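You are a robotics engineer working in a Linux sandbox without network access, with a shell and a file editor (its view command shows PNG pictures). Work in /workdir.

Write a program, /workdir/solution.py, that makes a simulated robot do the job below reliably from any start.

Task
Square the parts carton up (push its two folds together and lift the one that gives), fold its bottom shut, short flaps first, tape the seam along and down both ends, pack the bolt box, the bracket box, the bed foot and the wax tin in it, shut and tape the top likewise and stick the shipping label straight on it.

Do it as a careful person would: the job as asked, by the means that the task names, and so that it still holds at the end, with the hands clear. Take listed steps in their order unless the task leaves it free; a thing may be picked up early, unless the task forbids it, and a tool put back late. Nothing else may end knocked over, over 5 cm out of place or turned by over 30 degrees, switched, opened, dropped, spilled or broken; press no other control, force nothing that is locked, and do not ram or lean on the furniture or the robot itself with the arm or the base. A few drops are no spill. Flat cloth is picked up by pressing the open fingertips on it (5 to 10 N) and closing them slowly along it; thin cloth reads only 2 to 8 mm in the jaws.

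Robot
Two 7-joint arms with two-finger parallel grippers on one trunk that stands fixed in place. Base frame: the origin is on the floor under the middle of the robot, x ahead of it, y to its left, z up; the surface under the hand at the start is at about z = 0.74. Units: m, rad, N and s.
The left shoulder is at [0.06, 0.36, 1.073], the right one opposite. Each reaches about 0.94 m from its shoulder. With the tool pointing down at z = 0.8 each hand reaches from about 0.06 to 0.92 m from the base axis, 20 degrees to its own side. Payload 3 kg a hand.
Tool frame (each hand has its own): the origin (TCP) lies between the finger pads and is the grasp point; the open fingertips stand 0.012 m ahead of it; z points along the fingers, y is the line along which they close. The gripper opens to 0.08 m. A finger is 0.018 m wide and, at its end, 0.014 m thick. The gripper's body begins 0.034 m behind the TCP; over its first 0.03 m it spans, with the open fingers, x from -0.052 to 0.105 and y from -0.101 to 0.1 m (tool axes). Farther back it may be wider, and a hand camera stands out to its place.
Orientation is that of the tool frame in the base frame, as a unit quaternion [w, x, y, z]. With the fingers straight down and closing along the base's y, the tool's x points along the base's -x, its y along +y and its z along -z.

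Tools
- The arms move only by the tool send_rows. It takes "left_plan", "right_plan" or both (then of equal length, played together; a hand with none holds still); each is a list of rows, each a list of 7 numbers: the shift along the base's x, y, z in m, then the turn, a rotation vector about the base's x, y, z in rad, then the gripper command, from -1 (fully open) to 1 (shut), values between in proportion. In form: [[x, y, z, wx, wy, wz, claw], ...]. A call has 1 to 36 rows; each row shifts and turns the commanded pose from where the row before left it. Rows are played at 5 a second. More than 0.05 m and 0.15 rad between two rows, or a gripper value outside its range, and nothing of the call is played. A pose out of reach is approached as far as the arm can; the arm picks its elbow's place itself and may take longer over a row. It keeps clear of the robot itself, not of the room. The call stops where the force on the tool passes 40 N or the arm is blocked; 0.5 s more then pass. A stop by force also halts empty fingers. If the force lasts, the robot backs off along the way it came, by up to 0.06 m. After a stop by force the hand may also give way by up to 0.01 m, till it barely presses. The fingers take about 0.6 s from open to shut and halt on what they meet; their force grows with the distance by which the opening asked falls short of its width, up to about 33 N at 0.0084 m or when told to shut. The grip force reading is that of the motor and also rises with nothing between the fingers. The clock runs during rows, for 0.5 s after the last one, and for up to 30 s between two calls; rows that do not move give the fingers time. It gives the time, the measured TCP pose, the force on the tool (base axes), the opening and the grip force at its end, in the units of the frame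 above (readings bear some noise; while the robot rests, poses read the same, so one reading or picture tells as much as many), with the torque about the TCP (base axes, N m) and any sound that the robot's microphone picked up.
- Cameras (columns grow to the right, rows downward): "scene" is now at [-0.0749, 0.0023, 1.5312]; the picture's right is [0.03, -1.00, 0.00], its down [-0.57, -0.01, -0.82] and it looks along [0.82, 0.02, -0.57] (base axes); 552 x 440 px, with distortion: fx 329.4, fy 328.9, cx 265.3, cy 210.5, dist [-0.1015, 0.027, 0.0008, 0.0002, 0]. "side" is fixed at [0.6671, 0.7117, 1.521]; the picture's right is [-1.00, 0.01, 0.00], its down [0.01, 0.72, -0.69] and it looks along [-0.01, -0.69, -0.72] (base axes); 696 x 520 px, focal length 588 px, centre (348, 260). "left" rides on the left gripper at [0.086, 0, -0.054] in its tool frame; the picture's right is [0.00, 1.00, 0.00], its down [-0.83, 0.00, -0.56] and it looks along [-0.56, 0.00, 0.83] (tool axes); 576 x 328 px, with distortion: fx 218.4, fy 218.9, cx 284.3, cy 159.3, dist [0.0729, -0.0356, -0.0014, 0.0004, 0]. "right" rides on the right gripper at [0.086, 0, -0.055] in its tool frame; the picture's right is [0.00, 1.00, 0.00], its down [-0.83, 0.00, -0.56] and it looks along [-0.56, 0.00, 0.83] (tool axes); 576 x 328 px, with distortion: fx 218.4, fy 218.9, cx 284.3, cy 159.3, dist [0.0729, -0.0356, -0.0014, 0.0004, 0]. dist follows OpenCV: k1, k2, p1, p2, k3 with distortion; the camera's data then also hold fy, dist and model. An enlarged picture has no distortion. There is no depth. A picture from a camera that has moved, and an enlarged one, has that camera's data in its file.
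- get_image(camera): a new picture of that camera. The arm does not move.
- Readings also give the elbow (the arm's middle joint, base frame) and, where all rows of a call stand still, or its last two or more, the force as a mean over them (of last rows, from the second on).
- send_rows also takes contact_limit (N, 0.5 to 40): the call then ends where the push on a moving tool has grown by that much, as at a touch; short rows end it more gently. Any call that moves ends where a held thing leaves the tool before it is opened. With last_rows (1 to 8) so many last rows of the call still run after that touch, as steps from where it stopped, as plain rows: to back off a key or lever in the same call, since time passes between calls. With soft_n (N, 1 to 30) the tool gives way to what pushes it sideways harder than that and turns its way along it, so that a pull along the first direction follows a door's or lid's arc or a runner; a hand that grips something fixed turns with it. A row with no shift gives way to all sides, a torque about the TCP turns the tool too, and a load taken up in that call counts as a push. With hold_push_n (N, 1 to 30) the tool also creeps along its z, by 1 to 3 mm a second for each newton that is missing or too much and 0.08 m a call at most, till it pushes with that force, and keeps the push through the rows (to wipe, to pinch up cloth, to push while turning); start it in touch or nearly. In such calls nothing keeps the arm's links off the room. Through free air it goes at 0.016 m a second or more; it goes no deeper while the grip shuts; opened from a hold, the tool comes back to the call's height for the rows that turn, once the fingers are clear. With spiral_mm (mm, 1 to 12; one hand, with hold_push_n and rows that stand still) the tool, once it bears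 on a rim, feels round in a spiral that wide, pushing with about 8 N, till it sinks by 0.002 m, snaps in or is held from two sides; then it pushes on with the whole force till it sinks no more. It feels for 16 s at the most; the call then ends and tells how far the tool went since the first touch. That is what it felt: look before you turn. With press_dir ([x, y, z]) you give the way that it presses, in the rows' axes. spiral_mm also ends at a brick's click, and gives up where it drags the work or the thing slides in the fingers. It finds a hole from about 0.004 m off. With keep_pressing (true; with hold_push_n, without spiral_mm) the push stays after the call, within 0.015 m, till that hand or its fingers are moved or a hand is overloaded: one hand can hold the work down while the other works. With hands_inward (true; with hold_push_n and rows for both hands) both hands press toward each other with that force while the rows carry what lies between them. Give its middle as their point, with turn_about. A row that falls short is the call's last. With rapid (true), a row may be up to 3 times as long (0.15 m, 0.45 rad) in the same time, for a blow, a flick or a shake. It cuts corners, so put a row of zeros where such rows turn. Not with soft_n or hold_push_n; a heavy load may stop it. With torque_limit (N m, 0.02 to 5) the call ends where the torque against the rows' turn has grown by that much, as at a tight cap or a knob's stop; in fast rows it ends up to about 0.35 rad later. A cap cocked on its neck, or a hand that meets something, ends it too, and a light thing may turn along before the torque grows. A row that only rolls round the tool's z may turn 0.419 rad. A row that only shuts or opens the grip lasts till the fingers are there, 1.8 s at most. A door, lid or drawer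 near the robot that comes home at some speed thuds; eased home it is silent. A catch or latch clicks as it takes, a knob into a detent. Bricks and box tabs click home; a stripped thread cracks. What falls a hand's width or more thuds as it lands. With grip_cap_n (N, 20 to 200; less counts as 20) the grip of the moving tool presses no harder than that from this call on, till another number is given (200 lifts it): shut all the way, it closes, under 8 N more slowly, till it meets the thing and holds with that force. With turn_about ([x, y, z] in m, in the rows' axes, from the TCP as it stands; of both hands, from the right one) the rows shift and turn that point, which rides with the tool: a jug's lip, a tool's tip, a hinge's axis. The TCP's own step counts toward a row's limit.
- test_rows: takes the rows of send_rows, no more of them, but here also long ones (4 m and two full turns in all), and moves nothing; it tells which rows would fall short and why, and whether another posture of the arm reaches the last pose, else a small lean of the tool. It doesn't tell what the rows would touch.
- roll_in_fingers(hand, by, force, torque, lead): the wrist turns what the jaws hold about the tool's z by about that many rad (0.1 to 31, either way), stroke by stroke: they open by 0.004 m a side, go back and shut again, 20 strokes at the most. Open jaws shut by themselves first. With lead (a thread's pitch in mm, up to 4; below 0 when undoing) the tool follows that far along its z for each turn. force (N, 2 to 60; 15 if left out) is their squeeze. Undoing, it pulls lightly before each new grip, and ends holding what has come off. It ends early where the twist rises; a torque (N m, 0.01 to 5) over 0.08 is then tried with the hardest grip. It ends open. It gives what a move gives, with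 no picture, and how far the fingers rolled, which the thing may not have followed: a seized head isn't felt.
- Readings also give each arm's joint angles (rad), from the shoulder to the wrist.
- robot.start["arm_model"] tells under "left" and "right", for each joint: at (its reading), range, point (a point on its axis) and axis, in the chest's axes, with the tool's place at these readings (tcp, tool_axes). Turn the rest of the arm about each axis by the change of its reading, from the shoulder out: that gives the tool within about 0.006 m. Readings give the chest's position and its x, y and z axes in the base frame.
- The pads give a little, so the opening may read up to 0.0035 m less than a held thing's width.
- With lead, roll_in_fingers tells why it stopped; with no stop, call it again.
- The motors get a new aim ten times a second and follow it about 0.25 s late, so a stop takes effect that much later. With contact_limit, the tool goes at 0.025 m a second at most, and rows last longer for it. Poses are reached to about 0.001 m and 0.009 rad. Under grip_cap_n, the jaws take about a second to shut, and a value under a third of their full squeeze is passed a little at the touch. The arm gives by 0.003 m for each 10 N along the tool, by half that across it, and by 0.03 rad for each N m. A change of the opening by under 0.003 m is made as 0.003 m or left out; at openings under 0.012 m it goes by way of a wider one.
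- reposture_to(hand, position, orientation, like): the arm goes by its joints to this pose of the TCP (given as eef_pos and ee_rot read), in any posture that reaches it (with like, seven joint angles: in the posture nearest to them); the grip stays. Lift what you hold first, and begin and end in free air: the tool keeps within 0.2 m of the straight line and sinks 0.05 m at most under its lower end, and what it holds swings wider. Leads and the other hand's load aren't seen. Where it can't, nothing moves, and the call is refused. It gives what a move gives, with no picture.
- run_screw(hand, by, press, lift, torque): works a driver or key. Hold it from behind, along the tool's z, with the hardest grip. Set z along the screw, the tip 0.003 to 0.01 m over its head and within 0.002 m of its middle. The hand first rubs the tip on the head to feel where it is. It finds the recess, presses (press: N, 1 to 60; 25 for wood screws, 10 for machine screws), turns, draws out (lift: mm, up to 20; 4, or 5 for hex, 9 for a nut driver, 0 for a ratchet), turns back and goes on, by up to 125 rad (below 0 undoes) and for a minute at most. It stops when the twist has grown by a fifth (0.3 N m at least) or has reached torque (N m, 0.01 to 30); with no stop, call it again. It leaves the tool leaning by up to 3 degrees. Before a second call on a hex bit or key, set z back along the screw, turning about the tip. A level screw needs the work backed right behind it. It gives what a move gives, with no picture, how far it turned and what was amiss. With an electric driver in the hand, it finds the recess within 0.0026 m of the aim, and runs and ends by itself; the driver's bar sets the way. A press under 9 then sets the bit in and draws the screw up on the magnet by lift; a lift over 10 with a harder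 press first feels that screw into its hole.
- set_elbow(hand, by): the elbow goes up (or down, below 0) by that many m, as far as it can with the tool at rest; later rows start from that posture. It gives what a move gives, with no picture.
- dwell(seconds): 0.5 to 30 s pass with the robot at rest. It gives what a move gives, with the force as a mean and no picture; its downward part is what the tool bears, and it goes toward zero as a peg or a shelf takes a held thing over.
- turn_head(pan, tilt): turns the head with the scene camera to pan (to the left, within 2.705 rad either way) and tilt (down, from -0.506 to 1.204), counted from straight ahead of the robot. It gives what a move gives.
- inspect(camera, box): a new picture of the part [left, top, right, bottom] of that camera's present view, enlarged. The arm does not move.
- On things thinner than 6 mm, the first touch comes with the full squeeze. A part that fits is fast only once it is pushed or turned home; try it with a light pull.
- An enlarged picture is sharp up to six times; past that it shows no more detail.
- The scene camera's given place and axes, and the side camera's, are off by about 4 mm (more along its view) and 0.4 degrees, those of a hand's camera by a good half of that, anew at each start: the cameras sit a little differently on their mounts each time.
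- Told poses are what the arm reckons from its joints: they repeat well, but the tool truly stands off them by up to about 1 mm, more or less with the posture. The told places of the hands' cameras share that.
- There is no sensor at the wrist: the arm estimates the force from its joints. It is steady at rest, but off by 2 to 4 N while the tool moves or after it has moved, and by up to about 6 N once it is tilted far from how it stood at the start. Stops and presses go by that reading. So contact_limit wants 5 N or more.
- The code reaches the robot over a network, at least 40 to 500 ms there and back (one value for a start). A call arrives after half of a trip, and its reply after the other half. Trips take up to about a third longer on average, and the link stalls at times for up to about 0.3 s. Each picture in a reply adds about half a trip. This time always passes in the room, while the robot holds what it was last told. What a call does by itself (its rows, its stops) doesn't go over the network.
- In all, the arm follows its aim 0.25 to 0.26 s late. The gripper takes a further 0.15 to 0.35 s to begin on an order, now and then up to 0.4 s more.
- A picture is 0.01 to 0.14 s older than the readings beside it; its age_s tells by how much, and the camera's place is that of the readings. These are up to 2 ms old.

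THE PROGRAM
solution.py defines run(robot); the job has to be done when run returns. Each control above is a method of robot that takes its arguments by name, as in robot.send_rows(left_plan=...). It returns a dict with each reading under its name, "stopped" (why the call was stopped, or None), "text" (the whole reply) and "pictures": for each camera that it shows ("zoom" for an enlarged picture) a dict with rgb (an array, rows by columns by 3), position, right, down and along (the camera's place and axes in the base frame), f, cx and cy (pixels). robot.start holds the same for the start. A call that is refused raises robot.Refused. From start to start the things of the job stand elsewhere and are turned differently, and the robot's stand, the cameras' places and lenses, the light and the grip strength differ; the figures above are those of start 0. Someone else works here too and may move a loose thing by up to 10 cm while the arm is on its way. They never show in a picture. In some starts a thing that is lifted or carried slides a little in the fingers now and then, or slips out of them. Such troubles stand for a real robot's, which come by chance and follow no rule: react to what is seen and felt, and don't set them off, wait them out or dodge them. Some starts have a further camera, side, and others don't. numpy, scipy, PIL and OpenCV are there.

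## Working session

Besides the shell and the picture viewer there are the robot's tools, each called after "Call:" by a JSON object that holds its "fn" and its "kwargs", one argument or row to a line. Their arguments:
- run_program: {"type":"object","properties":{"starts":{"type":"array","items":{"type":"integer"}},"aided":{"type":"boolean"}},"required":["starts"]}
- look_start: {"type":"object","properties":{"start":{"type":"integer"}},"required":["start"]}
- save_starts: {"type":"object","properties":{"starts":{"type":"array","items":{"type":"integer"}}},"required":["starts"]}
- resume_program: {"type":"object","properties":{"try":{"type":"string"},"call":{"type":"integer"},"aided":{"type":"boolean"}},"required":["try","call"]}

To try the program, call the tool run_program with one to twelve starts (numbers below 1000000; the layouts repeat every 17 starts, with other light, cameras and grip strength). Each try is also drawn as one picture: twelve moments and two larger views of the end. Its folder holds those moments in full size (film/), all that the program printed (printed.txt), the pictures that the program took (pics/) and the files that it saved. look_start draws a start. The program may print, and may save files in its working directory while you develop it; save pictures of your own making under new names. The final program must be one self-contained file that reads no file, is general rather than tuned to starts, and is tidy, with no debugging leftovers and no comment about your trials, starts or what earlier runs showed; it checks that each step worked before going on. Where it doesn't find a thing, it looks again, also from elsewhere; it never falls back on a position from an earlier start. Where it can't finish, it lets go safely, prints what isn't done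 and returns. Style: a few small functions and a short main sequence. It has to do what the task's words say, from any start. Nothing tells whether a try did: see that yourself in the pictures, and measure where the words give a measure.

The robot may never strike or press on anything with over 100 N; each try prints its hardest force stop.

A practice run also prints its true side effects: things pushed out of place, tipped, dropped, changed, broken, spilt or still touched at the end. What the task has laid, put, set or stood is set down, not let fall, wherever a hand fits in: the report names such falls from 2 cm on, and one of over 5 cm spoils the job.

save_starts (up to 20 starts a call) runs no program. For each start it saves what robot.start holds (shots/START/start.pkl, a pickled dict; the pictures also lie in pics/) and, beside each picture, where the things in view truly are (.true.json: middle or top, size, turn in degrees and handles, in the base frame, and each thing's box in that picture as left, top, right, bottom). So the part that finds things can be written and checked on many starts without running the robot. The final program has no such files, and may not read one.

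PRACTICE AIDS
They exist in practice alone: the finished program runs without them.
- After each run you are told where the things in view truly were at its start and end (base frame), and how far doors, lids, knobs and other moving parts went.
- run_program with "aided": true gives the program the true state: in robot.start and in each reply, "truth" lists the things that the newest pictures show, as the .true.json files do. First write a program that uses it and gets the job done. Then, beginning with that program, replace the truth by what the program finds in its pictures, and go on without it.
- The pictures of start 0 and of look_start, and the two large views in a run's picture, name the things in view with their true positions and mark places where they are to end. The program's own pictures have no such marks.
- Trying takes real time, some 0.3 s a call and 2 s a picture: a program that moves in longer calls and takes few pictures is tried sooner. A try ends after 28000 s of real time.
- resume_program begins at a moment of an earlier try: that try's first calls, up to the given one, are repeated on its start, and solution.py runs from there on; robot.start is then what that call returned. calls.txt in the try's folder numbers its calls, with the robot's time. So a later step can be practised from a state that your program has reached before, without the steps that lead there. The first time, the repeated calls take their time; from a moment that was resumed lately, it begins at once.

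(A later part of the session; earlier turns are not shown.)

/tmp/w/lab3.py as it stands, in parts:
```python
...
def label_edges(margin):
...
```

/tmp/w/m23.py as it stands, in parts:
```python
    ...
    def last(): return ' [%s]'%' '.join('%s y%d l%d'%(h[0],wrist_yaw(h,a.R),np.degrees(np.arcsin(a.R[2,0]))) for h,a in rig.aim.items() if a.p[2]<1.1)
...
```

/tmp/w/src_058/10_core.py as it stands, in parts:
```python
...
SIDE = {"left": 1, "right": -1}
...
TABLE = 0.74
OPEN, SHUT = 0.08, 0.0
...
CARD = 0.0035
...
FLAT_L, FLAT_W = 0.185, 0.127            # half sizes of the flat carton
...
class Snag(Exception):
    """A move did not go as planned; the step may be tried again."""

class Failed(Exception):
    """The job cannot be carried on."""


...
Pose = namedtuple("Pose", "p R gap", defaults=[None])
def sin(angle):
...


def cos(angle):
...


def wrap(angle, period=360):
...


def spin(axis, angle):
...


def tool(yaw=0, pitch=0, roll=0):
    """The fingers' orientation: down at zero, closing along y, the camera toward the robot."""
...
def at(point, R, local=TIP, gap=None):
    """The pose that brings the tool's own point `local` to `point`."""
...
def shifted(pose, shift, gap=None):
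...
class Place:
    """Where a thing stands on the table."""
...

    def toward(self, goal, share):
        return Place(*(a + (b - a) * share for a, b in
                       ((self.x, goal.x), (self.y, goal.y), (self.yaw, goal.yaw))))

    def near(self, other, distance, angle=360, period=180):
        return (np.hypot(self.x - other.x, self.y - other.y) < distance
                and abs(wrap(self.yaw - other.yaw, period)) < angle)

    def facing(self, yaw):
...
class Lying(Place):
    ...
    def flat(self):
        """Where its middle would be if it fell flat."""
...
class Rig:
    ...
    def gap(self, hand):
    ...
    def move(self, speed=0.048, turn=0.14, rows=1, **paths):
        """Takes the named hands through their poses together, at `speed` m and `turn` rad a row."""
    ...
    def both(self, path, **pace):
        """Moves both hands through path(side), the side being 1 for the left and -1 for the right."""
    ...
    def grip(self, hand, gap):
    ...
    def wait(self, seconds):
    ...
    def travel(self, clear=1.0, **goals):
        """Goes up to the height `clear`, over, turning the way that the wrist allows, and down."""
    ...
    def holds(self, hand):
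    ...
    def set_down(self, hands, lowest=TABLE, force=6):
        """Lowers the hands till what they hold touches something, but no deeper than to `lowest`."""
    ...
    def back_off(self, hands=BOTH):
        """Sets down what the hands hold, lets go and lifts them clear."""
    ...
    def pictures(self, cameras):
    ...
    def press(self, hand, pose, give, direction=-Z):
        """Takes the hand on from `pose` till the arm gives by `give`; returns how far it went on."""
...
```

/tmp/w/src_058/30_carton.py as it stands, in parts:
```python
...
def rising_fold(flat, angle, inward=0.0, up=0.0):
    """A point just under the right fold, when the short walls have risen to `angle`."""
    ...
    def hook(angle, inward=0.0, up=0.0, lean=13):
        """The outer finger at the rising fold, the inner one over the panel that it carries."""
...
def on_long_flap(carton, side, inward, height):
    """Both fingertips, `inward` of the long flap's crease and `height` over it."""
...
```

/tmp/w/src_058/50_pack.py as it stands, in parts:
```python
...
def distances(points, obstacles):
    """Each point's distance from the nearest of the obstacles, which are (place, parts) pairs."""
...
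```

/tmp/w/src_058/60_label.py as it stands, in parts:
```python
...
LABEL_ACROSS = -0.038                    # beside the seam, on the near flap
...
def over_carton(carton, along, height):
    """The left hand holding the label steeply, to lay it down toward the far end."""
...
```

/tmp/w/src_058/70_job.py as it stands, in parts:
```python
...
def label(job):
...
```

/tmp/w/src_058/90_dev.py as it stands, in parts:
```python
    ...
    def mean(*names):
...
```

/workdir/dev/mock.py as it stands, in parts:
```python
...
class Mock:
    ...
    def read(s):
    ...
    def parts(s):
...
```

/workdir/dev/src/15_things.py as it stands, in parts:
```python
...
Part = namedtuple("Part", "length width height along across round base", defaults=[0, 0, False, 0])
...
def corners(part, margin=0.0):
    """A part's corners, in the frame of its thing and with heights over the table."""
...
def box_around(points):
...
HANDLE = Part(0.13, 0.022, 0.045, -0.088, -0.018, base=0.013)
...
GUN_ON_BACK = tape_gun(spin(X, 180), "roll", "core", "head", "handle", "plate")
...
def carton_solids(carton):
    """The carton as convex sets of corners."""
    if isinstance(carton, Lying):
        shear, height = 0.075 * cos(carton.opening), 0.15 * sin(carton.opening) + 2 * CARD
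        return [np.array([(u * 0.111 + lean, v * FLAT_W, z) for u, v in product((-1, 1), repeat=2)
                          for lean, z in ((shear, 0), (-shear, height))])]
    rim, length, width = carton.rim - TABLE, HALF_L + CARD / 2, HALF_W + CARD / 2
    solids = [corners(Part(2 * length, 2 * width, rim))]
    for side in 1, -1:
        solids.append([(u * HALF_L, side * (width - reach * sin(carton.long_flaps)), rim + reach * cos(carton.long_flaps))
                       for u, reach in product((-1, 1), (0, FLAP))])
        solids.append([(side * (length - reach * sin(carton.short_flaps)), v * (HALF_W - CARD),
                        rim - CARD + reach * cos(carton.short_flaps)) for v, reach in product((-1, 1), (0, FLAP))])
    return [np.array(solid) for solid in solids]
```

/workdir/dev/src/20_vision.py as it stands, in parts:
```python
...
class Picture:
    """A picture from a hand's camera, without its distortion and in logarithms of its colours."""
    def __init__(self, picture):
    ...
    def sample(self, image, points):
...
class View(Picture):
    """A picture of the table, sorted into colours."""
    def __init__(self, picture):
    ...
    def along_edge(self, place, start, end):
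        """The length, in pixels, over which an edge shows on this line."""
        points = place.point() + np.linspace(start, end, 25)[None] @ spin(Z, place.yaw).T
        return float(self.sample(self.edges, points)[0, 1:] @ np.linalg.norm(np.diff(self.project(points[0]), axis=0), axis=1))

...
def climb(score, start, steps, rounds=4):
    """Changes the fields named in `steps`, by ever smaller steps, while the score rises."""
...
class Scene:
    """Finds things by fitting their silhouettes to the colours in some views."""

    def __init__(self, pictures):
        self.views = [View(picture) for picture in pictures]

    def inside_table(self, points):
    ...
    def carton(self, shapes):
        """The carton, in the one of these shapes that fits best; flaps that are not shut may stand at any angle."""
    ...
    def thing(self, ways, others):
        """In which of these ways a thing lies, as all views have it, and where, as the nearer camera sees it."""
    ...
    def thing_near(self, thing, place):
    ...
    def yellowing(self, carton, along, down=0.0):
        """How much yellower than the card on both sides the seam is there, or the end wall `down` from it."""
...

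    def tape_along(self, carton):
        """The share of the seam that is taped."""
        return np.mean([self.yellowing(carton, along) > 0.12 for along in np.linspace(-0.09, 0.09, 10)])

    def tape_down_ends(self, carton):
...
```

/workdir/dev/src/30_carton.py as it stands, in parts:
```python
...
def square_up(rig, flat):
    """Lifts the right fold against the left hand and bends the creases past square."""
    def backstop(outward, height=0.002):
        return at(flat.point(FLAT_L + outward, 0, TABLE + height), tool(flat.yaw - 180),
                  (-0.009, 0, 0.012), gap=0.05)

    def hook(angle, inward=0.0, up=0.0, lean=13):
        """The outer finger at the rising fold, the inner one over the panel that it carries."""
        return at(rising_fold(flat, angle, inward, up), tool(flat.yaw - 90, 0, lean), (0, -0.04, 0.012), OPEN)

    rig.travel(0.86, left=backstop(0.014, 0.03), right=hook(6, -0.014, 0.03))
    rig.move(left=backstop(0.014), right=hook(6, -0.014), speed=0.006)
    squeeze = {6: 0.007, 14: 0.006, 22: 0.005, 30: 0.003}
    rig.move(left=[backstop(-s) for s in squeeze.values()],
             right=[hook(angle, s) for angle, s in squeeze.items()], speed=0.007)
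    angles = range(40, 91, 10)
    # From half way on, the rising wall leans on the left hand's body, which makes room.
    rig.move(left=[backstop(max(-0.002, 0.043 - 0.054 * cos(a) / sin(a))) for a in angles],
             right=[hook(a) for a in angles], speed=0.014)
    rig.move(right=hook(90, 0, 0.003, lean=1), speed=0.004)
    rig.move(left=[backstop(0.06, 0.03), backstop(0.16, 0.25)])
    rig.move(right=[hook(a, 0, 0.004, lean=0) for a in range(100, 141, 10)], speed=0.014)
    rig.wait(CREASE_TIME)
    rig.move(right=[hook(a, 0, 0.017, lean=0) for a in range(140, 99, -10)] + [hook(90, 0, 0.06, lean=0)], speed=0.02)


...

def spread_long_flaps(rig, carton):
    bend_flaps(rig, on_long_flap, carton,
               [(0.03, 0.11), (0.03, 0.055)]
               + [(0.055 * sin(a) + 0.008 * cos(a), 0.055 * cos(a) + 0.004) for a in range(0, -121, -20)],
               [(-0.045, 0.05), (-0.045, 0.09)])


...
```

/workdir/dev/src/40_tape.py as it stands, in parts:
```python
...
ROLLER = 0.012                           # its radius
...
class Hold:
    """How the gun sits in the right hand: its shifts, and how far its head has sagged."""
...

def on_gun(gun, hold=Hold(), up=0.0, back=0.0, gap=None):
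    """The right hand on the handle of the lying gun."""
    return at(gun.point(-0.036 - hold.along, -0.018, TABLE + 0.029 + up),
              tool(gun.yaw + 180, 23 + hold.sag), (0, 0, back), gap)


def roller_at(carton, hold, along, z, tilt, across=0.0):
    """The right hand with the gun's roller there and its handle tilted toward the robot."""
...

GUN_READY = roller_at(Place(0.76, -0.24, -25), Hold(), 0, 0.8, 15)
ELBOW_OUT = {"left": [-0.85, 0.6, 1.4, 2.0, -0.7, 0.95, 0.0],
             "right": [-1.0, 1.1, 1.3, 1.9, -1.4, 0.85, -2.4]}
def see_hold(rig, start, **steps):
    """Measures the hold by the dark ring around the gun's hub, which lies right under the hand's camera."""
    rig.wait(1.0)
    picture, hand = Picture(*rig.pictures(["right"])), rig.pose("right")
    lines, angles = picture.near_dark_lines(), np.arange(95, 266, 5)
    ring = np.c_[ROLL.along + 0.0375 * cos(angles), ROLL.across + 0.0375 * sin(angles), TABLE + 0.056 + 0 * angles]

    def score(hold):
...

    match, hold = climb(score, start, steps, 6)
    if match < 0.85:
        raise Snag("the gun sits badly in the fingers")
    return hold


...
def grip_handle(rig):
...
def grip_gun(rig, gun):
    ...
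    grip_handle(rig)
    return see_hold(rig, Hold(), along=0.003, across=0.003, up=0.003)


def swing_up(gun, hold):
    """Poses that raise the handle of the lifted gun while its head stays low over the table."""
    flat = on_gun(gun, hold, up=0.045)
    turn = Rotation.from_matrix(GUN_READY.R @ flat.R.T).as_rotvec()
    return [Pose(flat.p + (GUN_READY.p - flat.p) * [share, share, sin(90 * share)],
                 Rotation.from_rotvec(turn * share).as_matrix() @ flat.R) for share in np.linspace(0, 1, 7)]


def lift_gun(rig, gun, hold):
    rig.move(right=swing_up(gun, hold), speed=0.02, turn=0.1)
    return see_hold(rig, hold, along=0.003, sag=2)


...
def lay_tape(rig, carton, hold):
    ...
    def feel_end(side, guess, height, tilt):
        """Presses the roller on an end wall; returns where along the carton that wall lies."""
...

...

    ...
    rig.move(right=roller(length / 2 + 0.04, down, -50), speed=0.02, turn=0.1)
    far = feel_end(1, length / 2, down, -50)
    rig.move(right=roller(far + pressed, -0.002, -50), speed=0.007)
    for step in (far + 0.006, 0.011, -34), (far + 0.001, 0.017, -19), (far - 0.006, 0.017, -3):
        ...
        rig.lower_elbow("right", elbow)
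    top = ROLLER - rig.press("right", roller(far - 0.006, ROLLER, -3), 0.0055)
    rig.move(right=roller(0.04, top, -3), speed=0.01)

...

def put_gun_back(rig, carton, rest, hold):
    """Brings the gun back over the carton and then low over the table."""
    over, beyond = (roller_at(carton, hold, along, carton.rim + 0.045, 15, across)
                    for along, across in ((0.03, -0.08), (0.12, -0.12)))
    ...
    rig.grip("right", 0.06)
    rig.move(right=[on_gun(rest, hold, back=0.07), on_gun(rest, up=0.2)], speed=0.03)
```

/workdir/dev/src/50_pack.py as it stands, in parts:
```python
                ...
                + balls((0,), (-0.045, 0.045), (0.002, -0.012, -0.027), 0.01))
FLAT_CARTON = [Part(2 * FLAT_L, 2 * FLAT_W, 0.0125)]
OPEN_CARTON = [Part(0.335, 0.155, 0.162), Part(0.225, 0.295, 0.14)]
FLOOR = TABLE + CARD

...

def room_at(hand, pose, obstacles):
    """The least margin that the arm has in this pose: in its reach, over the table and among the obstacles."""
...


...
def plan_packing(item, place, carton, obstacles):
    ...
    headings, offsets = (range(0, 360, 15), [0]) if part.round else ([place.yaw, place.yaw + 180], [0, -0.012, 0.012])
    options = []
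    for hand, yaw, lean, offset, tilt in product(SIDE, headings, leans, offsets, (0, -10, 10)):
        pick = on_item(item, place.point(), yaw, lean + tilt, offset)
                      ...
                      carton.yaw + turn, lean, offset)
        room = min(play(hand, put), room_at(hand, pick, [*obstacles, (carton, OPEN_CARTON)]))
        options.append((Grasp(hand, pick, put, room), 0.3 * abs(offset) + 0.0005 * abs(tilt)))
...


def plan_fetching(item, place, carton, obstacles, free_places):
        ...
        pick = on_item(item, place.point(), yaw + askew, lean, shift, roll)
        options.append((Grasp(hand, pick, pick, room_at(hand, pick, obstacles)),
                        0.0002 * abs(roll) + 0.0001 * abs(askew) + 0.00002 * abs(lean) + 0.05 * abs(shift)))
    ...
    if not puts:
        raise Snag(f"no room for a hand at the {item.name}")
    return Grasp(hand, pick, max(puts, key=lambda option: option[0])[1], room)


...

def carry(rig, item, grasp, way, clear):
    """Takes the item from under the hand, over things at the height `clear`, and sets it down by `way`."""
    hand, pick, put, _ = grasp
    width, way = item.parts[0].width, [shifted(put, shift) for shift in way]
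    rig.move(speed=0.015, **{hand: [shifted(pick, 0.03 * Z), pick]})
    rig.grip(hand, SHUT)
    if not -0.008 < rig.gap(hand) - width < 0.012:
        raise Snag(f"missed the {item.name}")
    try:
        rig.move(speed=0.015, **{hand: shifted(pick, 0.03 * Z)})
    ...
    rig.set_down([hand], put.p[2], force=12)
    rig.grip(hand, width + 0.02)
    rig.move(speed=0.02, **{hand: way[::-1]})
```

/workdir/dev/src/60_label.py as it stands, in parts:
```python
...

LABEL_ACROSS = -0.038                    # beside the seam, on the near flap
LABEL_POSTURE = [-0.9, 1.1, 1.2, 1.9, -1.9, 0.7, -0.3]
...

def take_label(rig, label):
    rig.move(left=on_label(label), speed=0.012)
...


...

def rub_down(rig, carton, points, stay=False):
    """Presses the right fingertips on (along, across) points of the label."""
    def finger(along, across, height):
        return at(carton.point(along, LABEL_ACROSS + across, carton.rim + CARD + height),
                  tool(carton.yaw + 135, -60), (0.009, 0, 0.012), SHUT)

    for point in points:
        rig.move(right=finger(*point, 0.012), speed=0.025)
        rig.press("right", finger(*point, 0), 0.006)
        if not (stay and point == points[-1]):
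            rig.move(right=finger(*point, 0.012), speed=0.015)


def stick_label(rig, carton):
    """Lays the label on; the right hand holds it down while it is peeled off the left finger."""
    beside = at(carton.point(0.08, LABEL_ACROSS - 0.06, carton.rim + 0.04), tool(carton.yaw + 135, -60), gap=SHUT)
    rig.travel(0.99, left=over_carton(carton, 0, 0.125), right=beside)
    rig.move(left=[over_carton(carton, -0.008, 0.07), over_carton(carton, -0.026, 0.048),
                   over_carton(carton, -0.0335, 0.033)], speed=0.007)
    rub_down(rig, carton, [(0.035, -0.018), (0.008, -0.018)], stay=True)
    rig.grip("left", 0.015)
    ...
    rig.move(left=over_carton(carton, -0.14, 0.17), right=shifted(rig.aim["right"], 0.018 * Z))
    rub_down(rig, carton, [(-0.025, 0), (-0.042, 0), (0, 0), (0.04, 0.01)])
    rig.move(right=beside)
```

```bash
cd /workdir/dev; python3 - <<'E'
def edit(p,*pairs):
    s=open(p).read()
    for a,b in pairs:
        assert s.count(a)==1,(p,a,s.count(a))
        s=s.replace(a,b)
    open(p,'w').write(s)

edit('src/10_core.py',
('''class Failed(Exception):''','''class Cramped(Exception):
    """With the carton where it is, no hand gets at a thing or no camera sees it; the argument is its place."""


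class Failed(Exception):'''),
('''    def toward(self, goal, share):''','''    def points(self, local):
        """Points given in the thing's own frame, with heights over the table."""
        return self.point() + local @ spin(Z, self.yaw).T

    def toward(self, goal, share):'''),
('''    def near(self, other, distance, angle=360, period=180):
        return (np.hypot(self.x - other.x, self.y - other.y) < distance
                and abs(wrap(self.yaw - other.yaw, period)) < angle)
''','''    def distance(self, other):
        return np.hypot(self.x - other.x, self.y - other.y)

    def near(self, other, distance, angle=360, period=180):
        return self.distance(other) < distance and abs(wrap(self.yaw - other.yaw, period)) < angle
'''))

edit('src/15_things.py',
('''    return [np.array(solid) for solid in solids]''','''    return [np.array(solid) for solid in solids]


def as_obstacle(carton):
    return carton, [box_around(solid) for solid in carton_solids(carton)]'''))

edit('src/20_vision.py',
('''        points = place.point() + np.linspace(start, end, 25)[None] @ spin(Z, place.yaw).T
''','''        points = place.points(np.linspace(start, end, 25)[None])
'''),
('''    def __init__(self, pictures):
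        self.views = [View(picture) for picture in pictures]
''','''    def __init__(self, pictures, earlier_views=()):
        self.views = [*earlier_views, *map(View, pictures)]
'''),
('''    def tape_along(self, carton):
        """The share of the seam that is taped."""
        return np.mean([self.yellowing(carton, along) > 0.12 for along in np.linspace(-0.09, 0.09, 10)])
''','''    def seam(self, carton):
        return [self.yellowing(carton, along) for along in np.linspace(-0.09, 0.09, 10)]

    def tape_along(self, carton):
        return min(self.seam(carton)) > 0.12
'''))

edit('src/30_carton.py',
('''        return at(rising_fold(flat, angle, inward, up), tool(flat.yaw - 90, 0, lean), (0, -0.04, 0.012), OPEN)
''','''        pitch = np.interp(angle, (90, 140), (0, -10))
        return at(rising_fold(flat, angle, inward, up), tool(flat.yaw - 90, pitch, lean), (0, -0.04, 0.012), OPEN)
'''),
('hook(a, 0, 0.004, lean=0)','hook(a, 0, 0.005, lean=0)'),
('''def spread_long_flaps(''','''def drag_shut(rig, carton, goal):
    """Holds both long flaps down and draws the carton to `goal`."""
    def pressing(side, share, height):
        return on_long_flap(replace(carton, **vars(carton.toward(goal, share))), side, 0.022, height)

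    rig.travel(**{hand: pressing(side, 0, 0.09) for hand, side in SIDE.items()})
    rig.both(lambda side: [pressing(side, share, 0.002) for share in (0, 0.25, 0.5, 0.75, 1)], speed=0.012)
    rig.both(lambda side: pressing(side, 1, 0.09), speed=0.02)


def spread_long_flaps('''))

edit('src/40_tape.py',
('''def on_gun(''','''SLID = Hold(along=0.06)                  # allowed for when the gun has slid too far to be measured


def on_gun('''),
('''GUN_READY = roller_at(Place(0.76, -0.24, -25), Hold(), 0, 0.8, 15)
''',''),
('''    """Measures the hold by the dark ring around the gun's hub, which lies right under the hand's camera."""
    rig.wait(1.0)
''','''    """Measures the hold by the dark ring around the gun's hub, which lies right under the hand's camera."""
    rig.wait(0.8)
'''),
('''    match, hold = climb(score, start, steps, 6)
    if match < 0.85:
        raise Snag("the gun sits badly in the fingers")
    return hold
''','''    match, hold = climb(score, start, steps or dict(along=0.003, sag=2), 6)
    return hold if match > 0.85 else SLID


def firm_hold(rig, start, **steps):
    hold = see_hold(rig, start, **steps)
    if hold.along > 0.025 or abs(hold.sag) > 12:
        raise Snag("the gun sits badly in the fingers")
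    return hold
'''),
('return see_hold(rig, Hold(), along','return firm_hold(rig, Hold(), along'),
('''    flat = on_gun(gun, hold, up=0.045)
    turn = Rotation.from_matrix(GUN_READY.R @ flat.R.T).as_rotvec()
    return [Pose(flat.p + (GUN_READY.p - flat.p)''','''    flat, raised = on_gun(gun, hold, up=0.045), roller_at(Place(0.76, -0.24, -25), hold, 0, 0.8, 15)
    turn = Rotation.from_matrix(raised.R @ flat.R.T).as_rotvec()
    return [Pose(flat.p + (raised.p - flat.p)'''),
('    return see_hold(rig, hold, along=0.003, sag=2)\n','    return firm_hold(rig, hold)\n'),
('''    far = feel_end(1, length / 2, down, -50)
''','''    hold = firm_hold(rig, hold)
    far = feel_end(1, length / 2, down, -50)
'''),
('''    top = ROLLER - rig.press(''','''    hold = firm_hold(rig, hold)
    top = ROLLER - rig.press('''),
('''def put_gun_back(rig, carton, rest, hold):
    """Brings the gun back over the carton and then low over the table."""
    over, beyond''','''def lay_gun_down(rig, carton, rest, hold):
    """Brings the gun back over the carton and then low over the table."""
    over, beyond'''),
('''on_gun(rest, up=0.2)], speed=0.03)''','''on_gun(rest, up=0.2)], speed=0.03)


def put_gun_back(rig, carton, rest, hold):
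    """Lays the gun down as it now sits in the fingers, and looks anew if that is halted."""
    for _ in range(3):
        with suppress(Snag):
            if rig.holds("right"):
                lay_gun_down(rig, carton, rest, see_hold(rig, hold))
    rig.back_off([hand for hand in SIDE if rig.aim[hand].gap == SHUT])'''))

edit('src/50_pack.py',
('''FLAT_CARTON = [Part(2 * FLAT_L, 2 * FLAT_W, 0.0125)]
OPEN_CARTON = [Part(0.335, 0.155, 0.162), Part(0.225, 0.295, 0.14)]
''',''),
('''def room_at(''','''def outline(place, parts):
    return place.points(np.vstack([corners(part) for part in parts]))


def room_at('''),
('''    options = []
    for hand, yaw, lean, offset, tilt''','''    obstacles, options = [*obstacles, as_obstacle(carton)], []
    for hand, yaw, lean, offset, tilt'''),
('room_at(hand, pick, [*obstacles, (carton, OPEN_CARTON)]))','room_at(hand, pick, obstacles))'),
('''        raise Snag(f"no room for a hand at the {item.name}")''','''        raise Cramped(place)'''),
('max(puts, key=lambda option: option[0])','max(puts, key=itemgetter(0))'),
('''def carry(rig, item, grasp, way, clear):
    """Takes the item from under the hand, over things at the height `clear`, and sets it down by `way`."""
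    hand, pick, put, _ = grasp
    width, way = item.parts[0].width, [shifted(put, shift) for shift in way]
    rig.move(speed=0.015, **{hand: [shifted(pick, 0.03 * Z), pick]})
    rig.grip(hand, SHUT)
    if not -0.008 < rig.gap(hand) - width < 0.012:
        raise Snag(f"missed the {item.name}")
''','''def grip_item(rig, item, place, hand, pick):
    rig.move(speed=0.015, **{hand: [shifted(pick, 0.03 * Z), pick]})
    rig.grip(hand, SHUT)
    seen = Scene(rig.pictures([hand])).thing_near(item, place)
    if not 0.02 < rig.gap(hand) < item.parts[0].width + 0.012 or seen and not seen.near(place, 0.02):
        raise Snag(f"missed the {item.name}")


def carry(rig, grasp, way, clear):
    """Takes the gripped item over things at the height `clear`, and sets it down by `way`."""
    hand, pick, put, _ = grasp
    way = [shifted(put, shift) for shift in way]
'''),
('rig.grip(hand, width + 0.02)','rig.grip(hand, min(rig.gap(hand) + 0.021, OPEN))'))

edit('src/60_label.py',
('LABEL_ACROSS = -0.038 ','LABEL_ACROSS = -0.034 '),
('''def take_label(''','''def label_edges(margin):
    """Points along the label's free end and its two sides, `margin` outside them."""
    u, v = 0.034 + margin, 0.0525 + margin
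    return np.array([np.linspace((*start, 0.075), (*end, 0.075), 12) for start, end in
                     (((-0.03, -v), (0.03, -v)), ((-u, -0.048), (-u, 0.04)), ((u, -0.048), (u, 0.04)))])


def see_label(rig, label):
    """Fits the label's edges from close by; the two nearer ones stand out against the dark feeder and the table."""
    picture = Picture(*rig.pictures(["left"]))
    white = np.min(picture.channels, axis=0)

    def contrasts(place):
        inner, outer = (np.array([picture.sample(white, place.points(label_edges(side * margin)))
                                  for margin in (0.0007, 0.002)]) for side in (-1, 1))
        return np.clip(inner - outer, -0.3, 0.6).mean(axis=(0, 2))

    def score(place):
        return contrasts(place).sum()

    starts = [Place(label.x + x, label.y + y, label.yaw) for x, y in product(np.arange(-0.018, 0.02, 0.003), repeat=2)]
    _, best = max((climb(score, start, dict(x=0.002, y=0.002, yaw=2)) for start in sorted(starts, key=score)[-4:]),
                  key=itemgetter(0))
    if contrasts(best)[:2].min() < 0.36 or not best.near(label, 0.025, 15):
        raise Snag("the label is no longer there")
    return Place(*best.point(0.002, 0.0025)[:2], best.yaw)       # bright paper seems to reach a little nearer


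def take_label('''),
('''def rub_down(rig, carton, points, stay=False):
    """Presses the right fingertips on (along, across) points of the label."""
    def finger(along, across, height):
        return at(carton.point(along, LABEL_ACROSS + across, carton.rim + CARD + height),
                  tool(carton.yaw + 135, -60), (0.009, 0, 0.012), SHUT)

    for point in points:
        rig.move(right=finger(*point, 0.012), speed=0.025)
        rig.press("right", finger(*point, 0), 0.006)
        if not (stay and point == points[-1]):
            rig.move(right=finger(*point, 0.012), speed=0.015)
''','''def on_stuck_label(carton, along, across, height):
    return at(carton.point(along, LABEL_ACROSS + across, carton.rim + CARD + height),
              tool(carton.yaw + 135, -60), (0.009, 0, 0.012), SHUT)


def dab(rig, carton, points):
    """Presses the right fingertips on (along, across) points of the label, and stays on the last."""
    for point in points:
        above = on_stuck_label(carton, *point, 0.012)
        rig.move(right=[shifted(rig.aim["right"], max(above.p[2] - rig.aim["right"].p[2], 0) * Z), above], speed=0.02)
        rig.press("right", on_stuck_label(carton, *point, 0), 0.006)
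'''),
('''    beside = at(carton.point(0.08, LABEL_ACROSS - 0.06, carton.rim + 0.04), tool(carton.yaw + 135, -60), gap=SHUT)
    rig.travel(0.99, left=over_carton(carton, 0, 0.125), right=beside)
''','''    rig.travel(0.99, left=over_carton(carton, 0, 0.125), right=on_stuck_label(carton, 0.08, -0.06, 0.032))
'''),
('rub_down(rig, carton, [(0.035, -0.018), (0.008, -0.018)], stay=True)','dab(rig, carton, [(0.035, -0.018), (0.008, -0.018)])'),
('''    rub_down(rig, carton, [(-0.025, 0), (-0.042, 0), (0, 0), (0.04, 0.01)])
    rig.move(right=beside)''','''

def rub_label(rig, carton):
    rig.travel(0.9, right=on_stuck_label(carton, 0, 0, 0.03))
    dab(rig, carton, [(0, 0), (-0.025, 0), (-0.042, 0), (0.04, 0.01)])
    rig.move(right=on_stuck_label(carton, 0.04, 0.01, 0.04), speed=0.02)'''))
E
cat > src/55_fallen.py <<'E'


# ---------------------------------------------------------------- things that have fallen

HANDLE_END = -0.138                      # held here, the gun swings down between the fingers
HANGING = 0.292                          # how far it then hangs down


def plan_fingertip(ways, place, parts, obstacles):
    """The hand and its poses for the best of these (points, cost) ways, whose first two points lie clear of the thing."""
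    options = []
    for (points, cost), hand, yaw, lean in product(ways, SIDE, range(0, 360, 20), range(-60, 46, 15)):
        path = [at(point, tool(yaw, lean), (-0.009 * np.sign(lean), 0, 0.012), SHUT) for point in points]
        room = room_at(hand, path[1], [*obstacles, (place, parts)])
        if room > -0.005:
            room = min(room, *(room_at(hand, pose, obstacles) for pose in path))
        if room > -0.005:
            options.append((min(room, 0.012) + 0.1 * room - 0.00004 * abs(lean) - cost, hand, path))
    if not options:
        raise Cramped(place)
    return max(options, key=itemgetter(0))[1:]


def tip_over(rig, lie, place, obstacles):
    """Pushes over a thing that stands on edge, to a side on which it has room to land."""
    part, ways = lie.parts[0], []
    for side in 1, -1:
        landing = [each._replace(width=each.height, across=part.across + side * (part.width + each.height) / 2)
                   for each in lie.parts]
        if distances(outline(place, landing), obstacles).min() > 0.005:
            push = 0.75 * part.height
            arc = [(-part.width * cos(a) + push * sin(a) - 0.012, part.width * sin(a) + push * cos(a))
                   for a in (0, 20, 40, 58)]
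            path = [(arc[0][0] - 0.017, part.height + 0.035), (arc[0][0] - 0.017, push), *arc, (arc[-1][0], push + 0.07)]
            ways.append(([place.point(0.7 * part.along, part.across + side * (part.width / 2 + across), TABLE + height)
                          for across, height in path], 0.002 * side * np.sign(part.across)))
    hand, path = plan_fingertip(ways, place, lie.parts, obstacles)
    rig.travel(1.05, **{hand: path[0]})
    rig.move(speed=0.012, **{hand: path[1:]})


def drag_gun(rig, lie, gun, goal, obstacles):
    """Presses on the flat-lying gun, as near to its middle as a hand gets, and draws it to `goal`."""
    roll, _, handle = lie.parts
    spots = [(roll.along + 0.035 * cos(a), roll.across + 0.035 * sin(a), roll.height) for a in range(0, 360, 60)]
    spots += [(roll.along, roll.across, roll.height), (-0.05, handle.across, handle.height), (-0.12, handle.across, handle.height)]
    ways = [([place.point(along, across, TABLE + height + up) for place, up in ((gun, 0.05), (gun, 0.02), (gun, 0), (goal, 0))],
             0.15 * np.hypot(along - roll.along, across - roll.across)) for along, across, height in spots]
    hand, (above, near, touch, end) = plan_fingertip(ways, gun, lie.parts, obstacles)
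    rig.travel(1.05, **{hand: above})
    rig.set_down([hand], touch.p[2] - 0.01)
    rig.press(hand, rig.aim[hand], 0.005)
    rig.move(speed=0.012, **{hand: [shifted(rig.aim[hand], end.p - touch.p), shifted(rig.aim[hand], end.p - touch.p + 0.05 * Z)]})


def laying_down(rest, flip):
    """Poses that swing the hanging gun's head forward, and bring its handle back and down."""
    return [Pose(rest.point(HANDLE_END + 0.26 * (1 - sin(a)), HANDLE.across, TABLE + 0.029 * sin(a) + HANGING * cos(a)),
                 spin(Z, rest.yaw) @ spin(Y, a / 4 - 45) @ tool(flip)) for a in range(10, 91, 10)]


def plan_hanging(lie, gun, obstacles):
    """The room for the right hand at the end of the handle, the hand's pose there and its turn against the gun."""
    options = []
    for flip, lean in product((0, 180), range(-30, 31, 15)):
        pick = Pose(gun.point(HANDLE_END, lie.parts[2].across, TABLE + 0.029), tool(gun.yaw + flip, lean))
        room = room_at("right", pick, [*obstacles, (gun, lie.parts[:2])])
        options.append((min(room, 0.015) - 0.00005 * abs(lean), pick, flip + 180 * (lie is GUN_ON_BACK)))
    return max(options, key=itemgetter(0))


def within_reach(lie, gun, obstacles):
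    """The place nearby to which the gun is best drawn, for the right hand to get at the end of its handle."""
    def clearance(place):
        return min(distances(outline(place, lie.parts), obstacles).min(), 0.01)

    def merit(goal):
        return plan_hanging(lie, goal, obstacles)[0] + clearance(goal) - 0.02 * goal.distance(gun)

    goals = [Place(gun.x + x, gun.y + y, gun.yaw) for x, y in product(np.arange(-0.3, 0.11, 0.03), np.arange(-0.18, 0.13, 0.03))]
    best = max((goal for goal in goals if goal.x > min(0.64, gun.x - 0.001)
                and all(clearance(gun.toward(goal, share)) > 0 for share in (0.25, 0.5, 0.75, 1))), key=merit, default=gun)
    if merit(best) < min(merit(gun) + 0.04, 0.007):
        raise Cramped(gun)
    return best


def hang_and_lay(rig, pick, path):
    """Lifts the gun by the end of its handle till it hangs, and lays it down along `path`."""
    rig.move(right=[shifted(pick, 0.03 * Z), pick], speed=0.015)
    grip_handle(rig)
    rig.move(right=shifted(pick, 0.2 * Z), speed=0.02)
    rig.travel(TABLE + HANGING + 0.06, right=path[0])
    rig.move(right=path, speed=0.02)
    rig.grip("right", 0.06)
    rig.move(right=shifted(path[-1], 0.06 * Z), speed=0.02)
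E
grep -n "spin(Z, place.yaw).T\|\.T$" src/*.py
```

```text
src/10_core.py:93:        return self.point() + local @ spin(Z, self.yaw).T
src/15_things.py:69:    solid = (corners(item.parts[0]) - item.parts[0].height / 2 * Z) @ turn.T
src/20_vision.py:41:        image = (points - self.position) @ self.matrix.T
src/20_vision.py:65:        rays = np.dstack([columns, rows, np.ones_like(rows)]) @ np.linalg.inv(self.matrix).T
src/20_vision.py:83:        turn, origin, size = spin(Z, place.yaw).T, place.point(), self.known.shape[::-1]
src/40_tape.py:46:        points = hand.p + (ring + [0, hold.across, hold.up] - grasp.p) @ grasp.R @ hand.R.T
src/50_pack.py:32:    return pose.p + points @ pose.R.T
```

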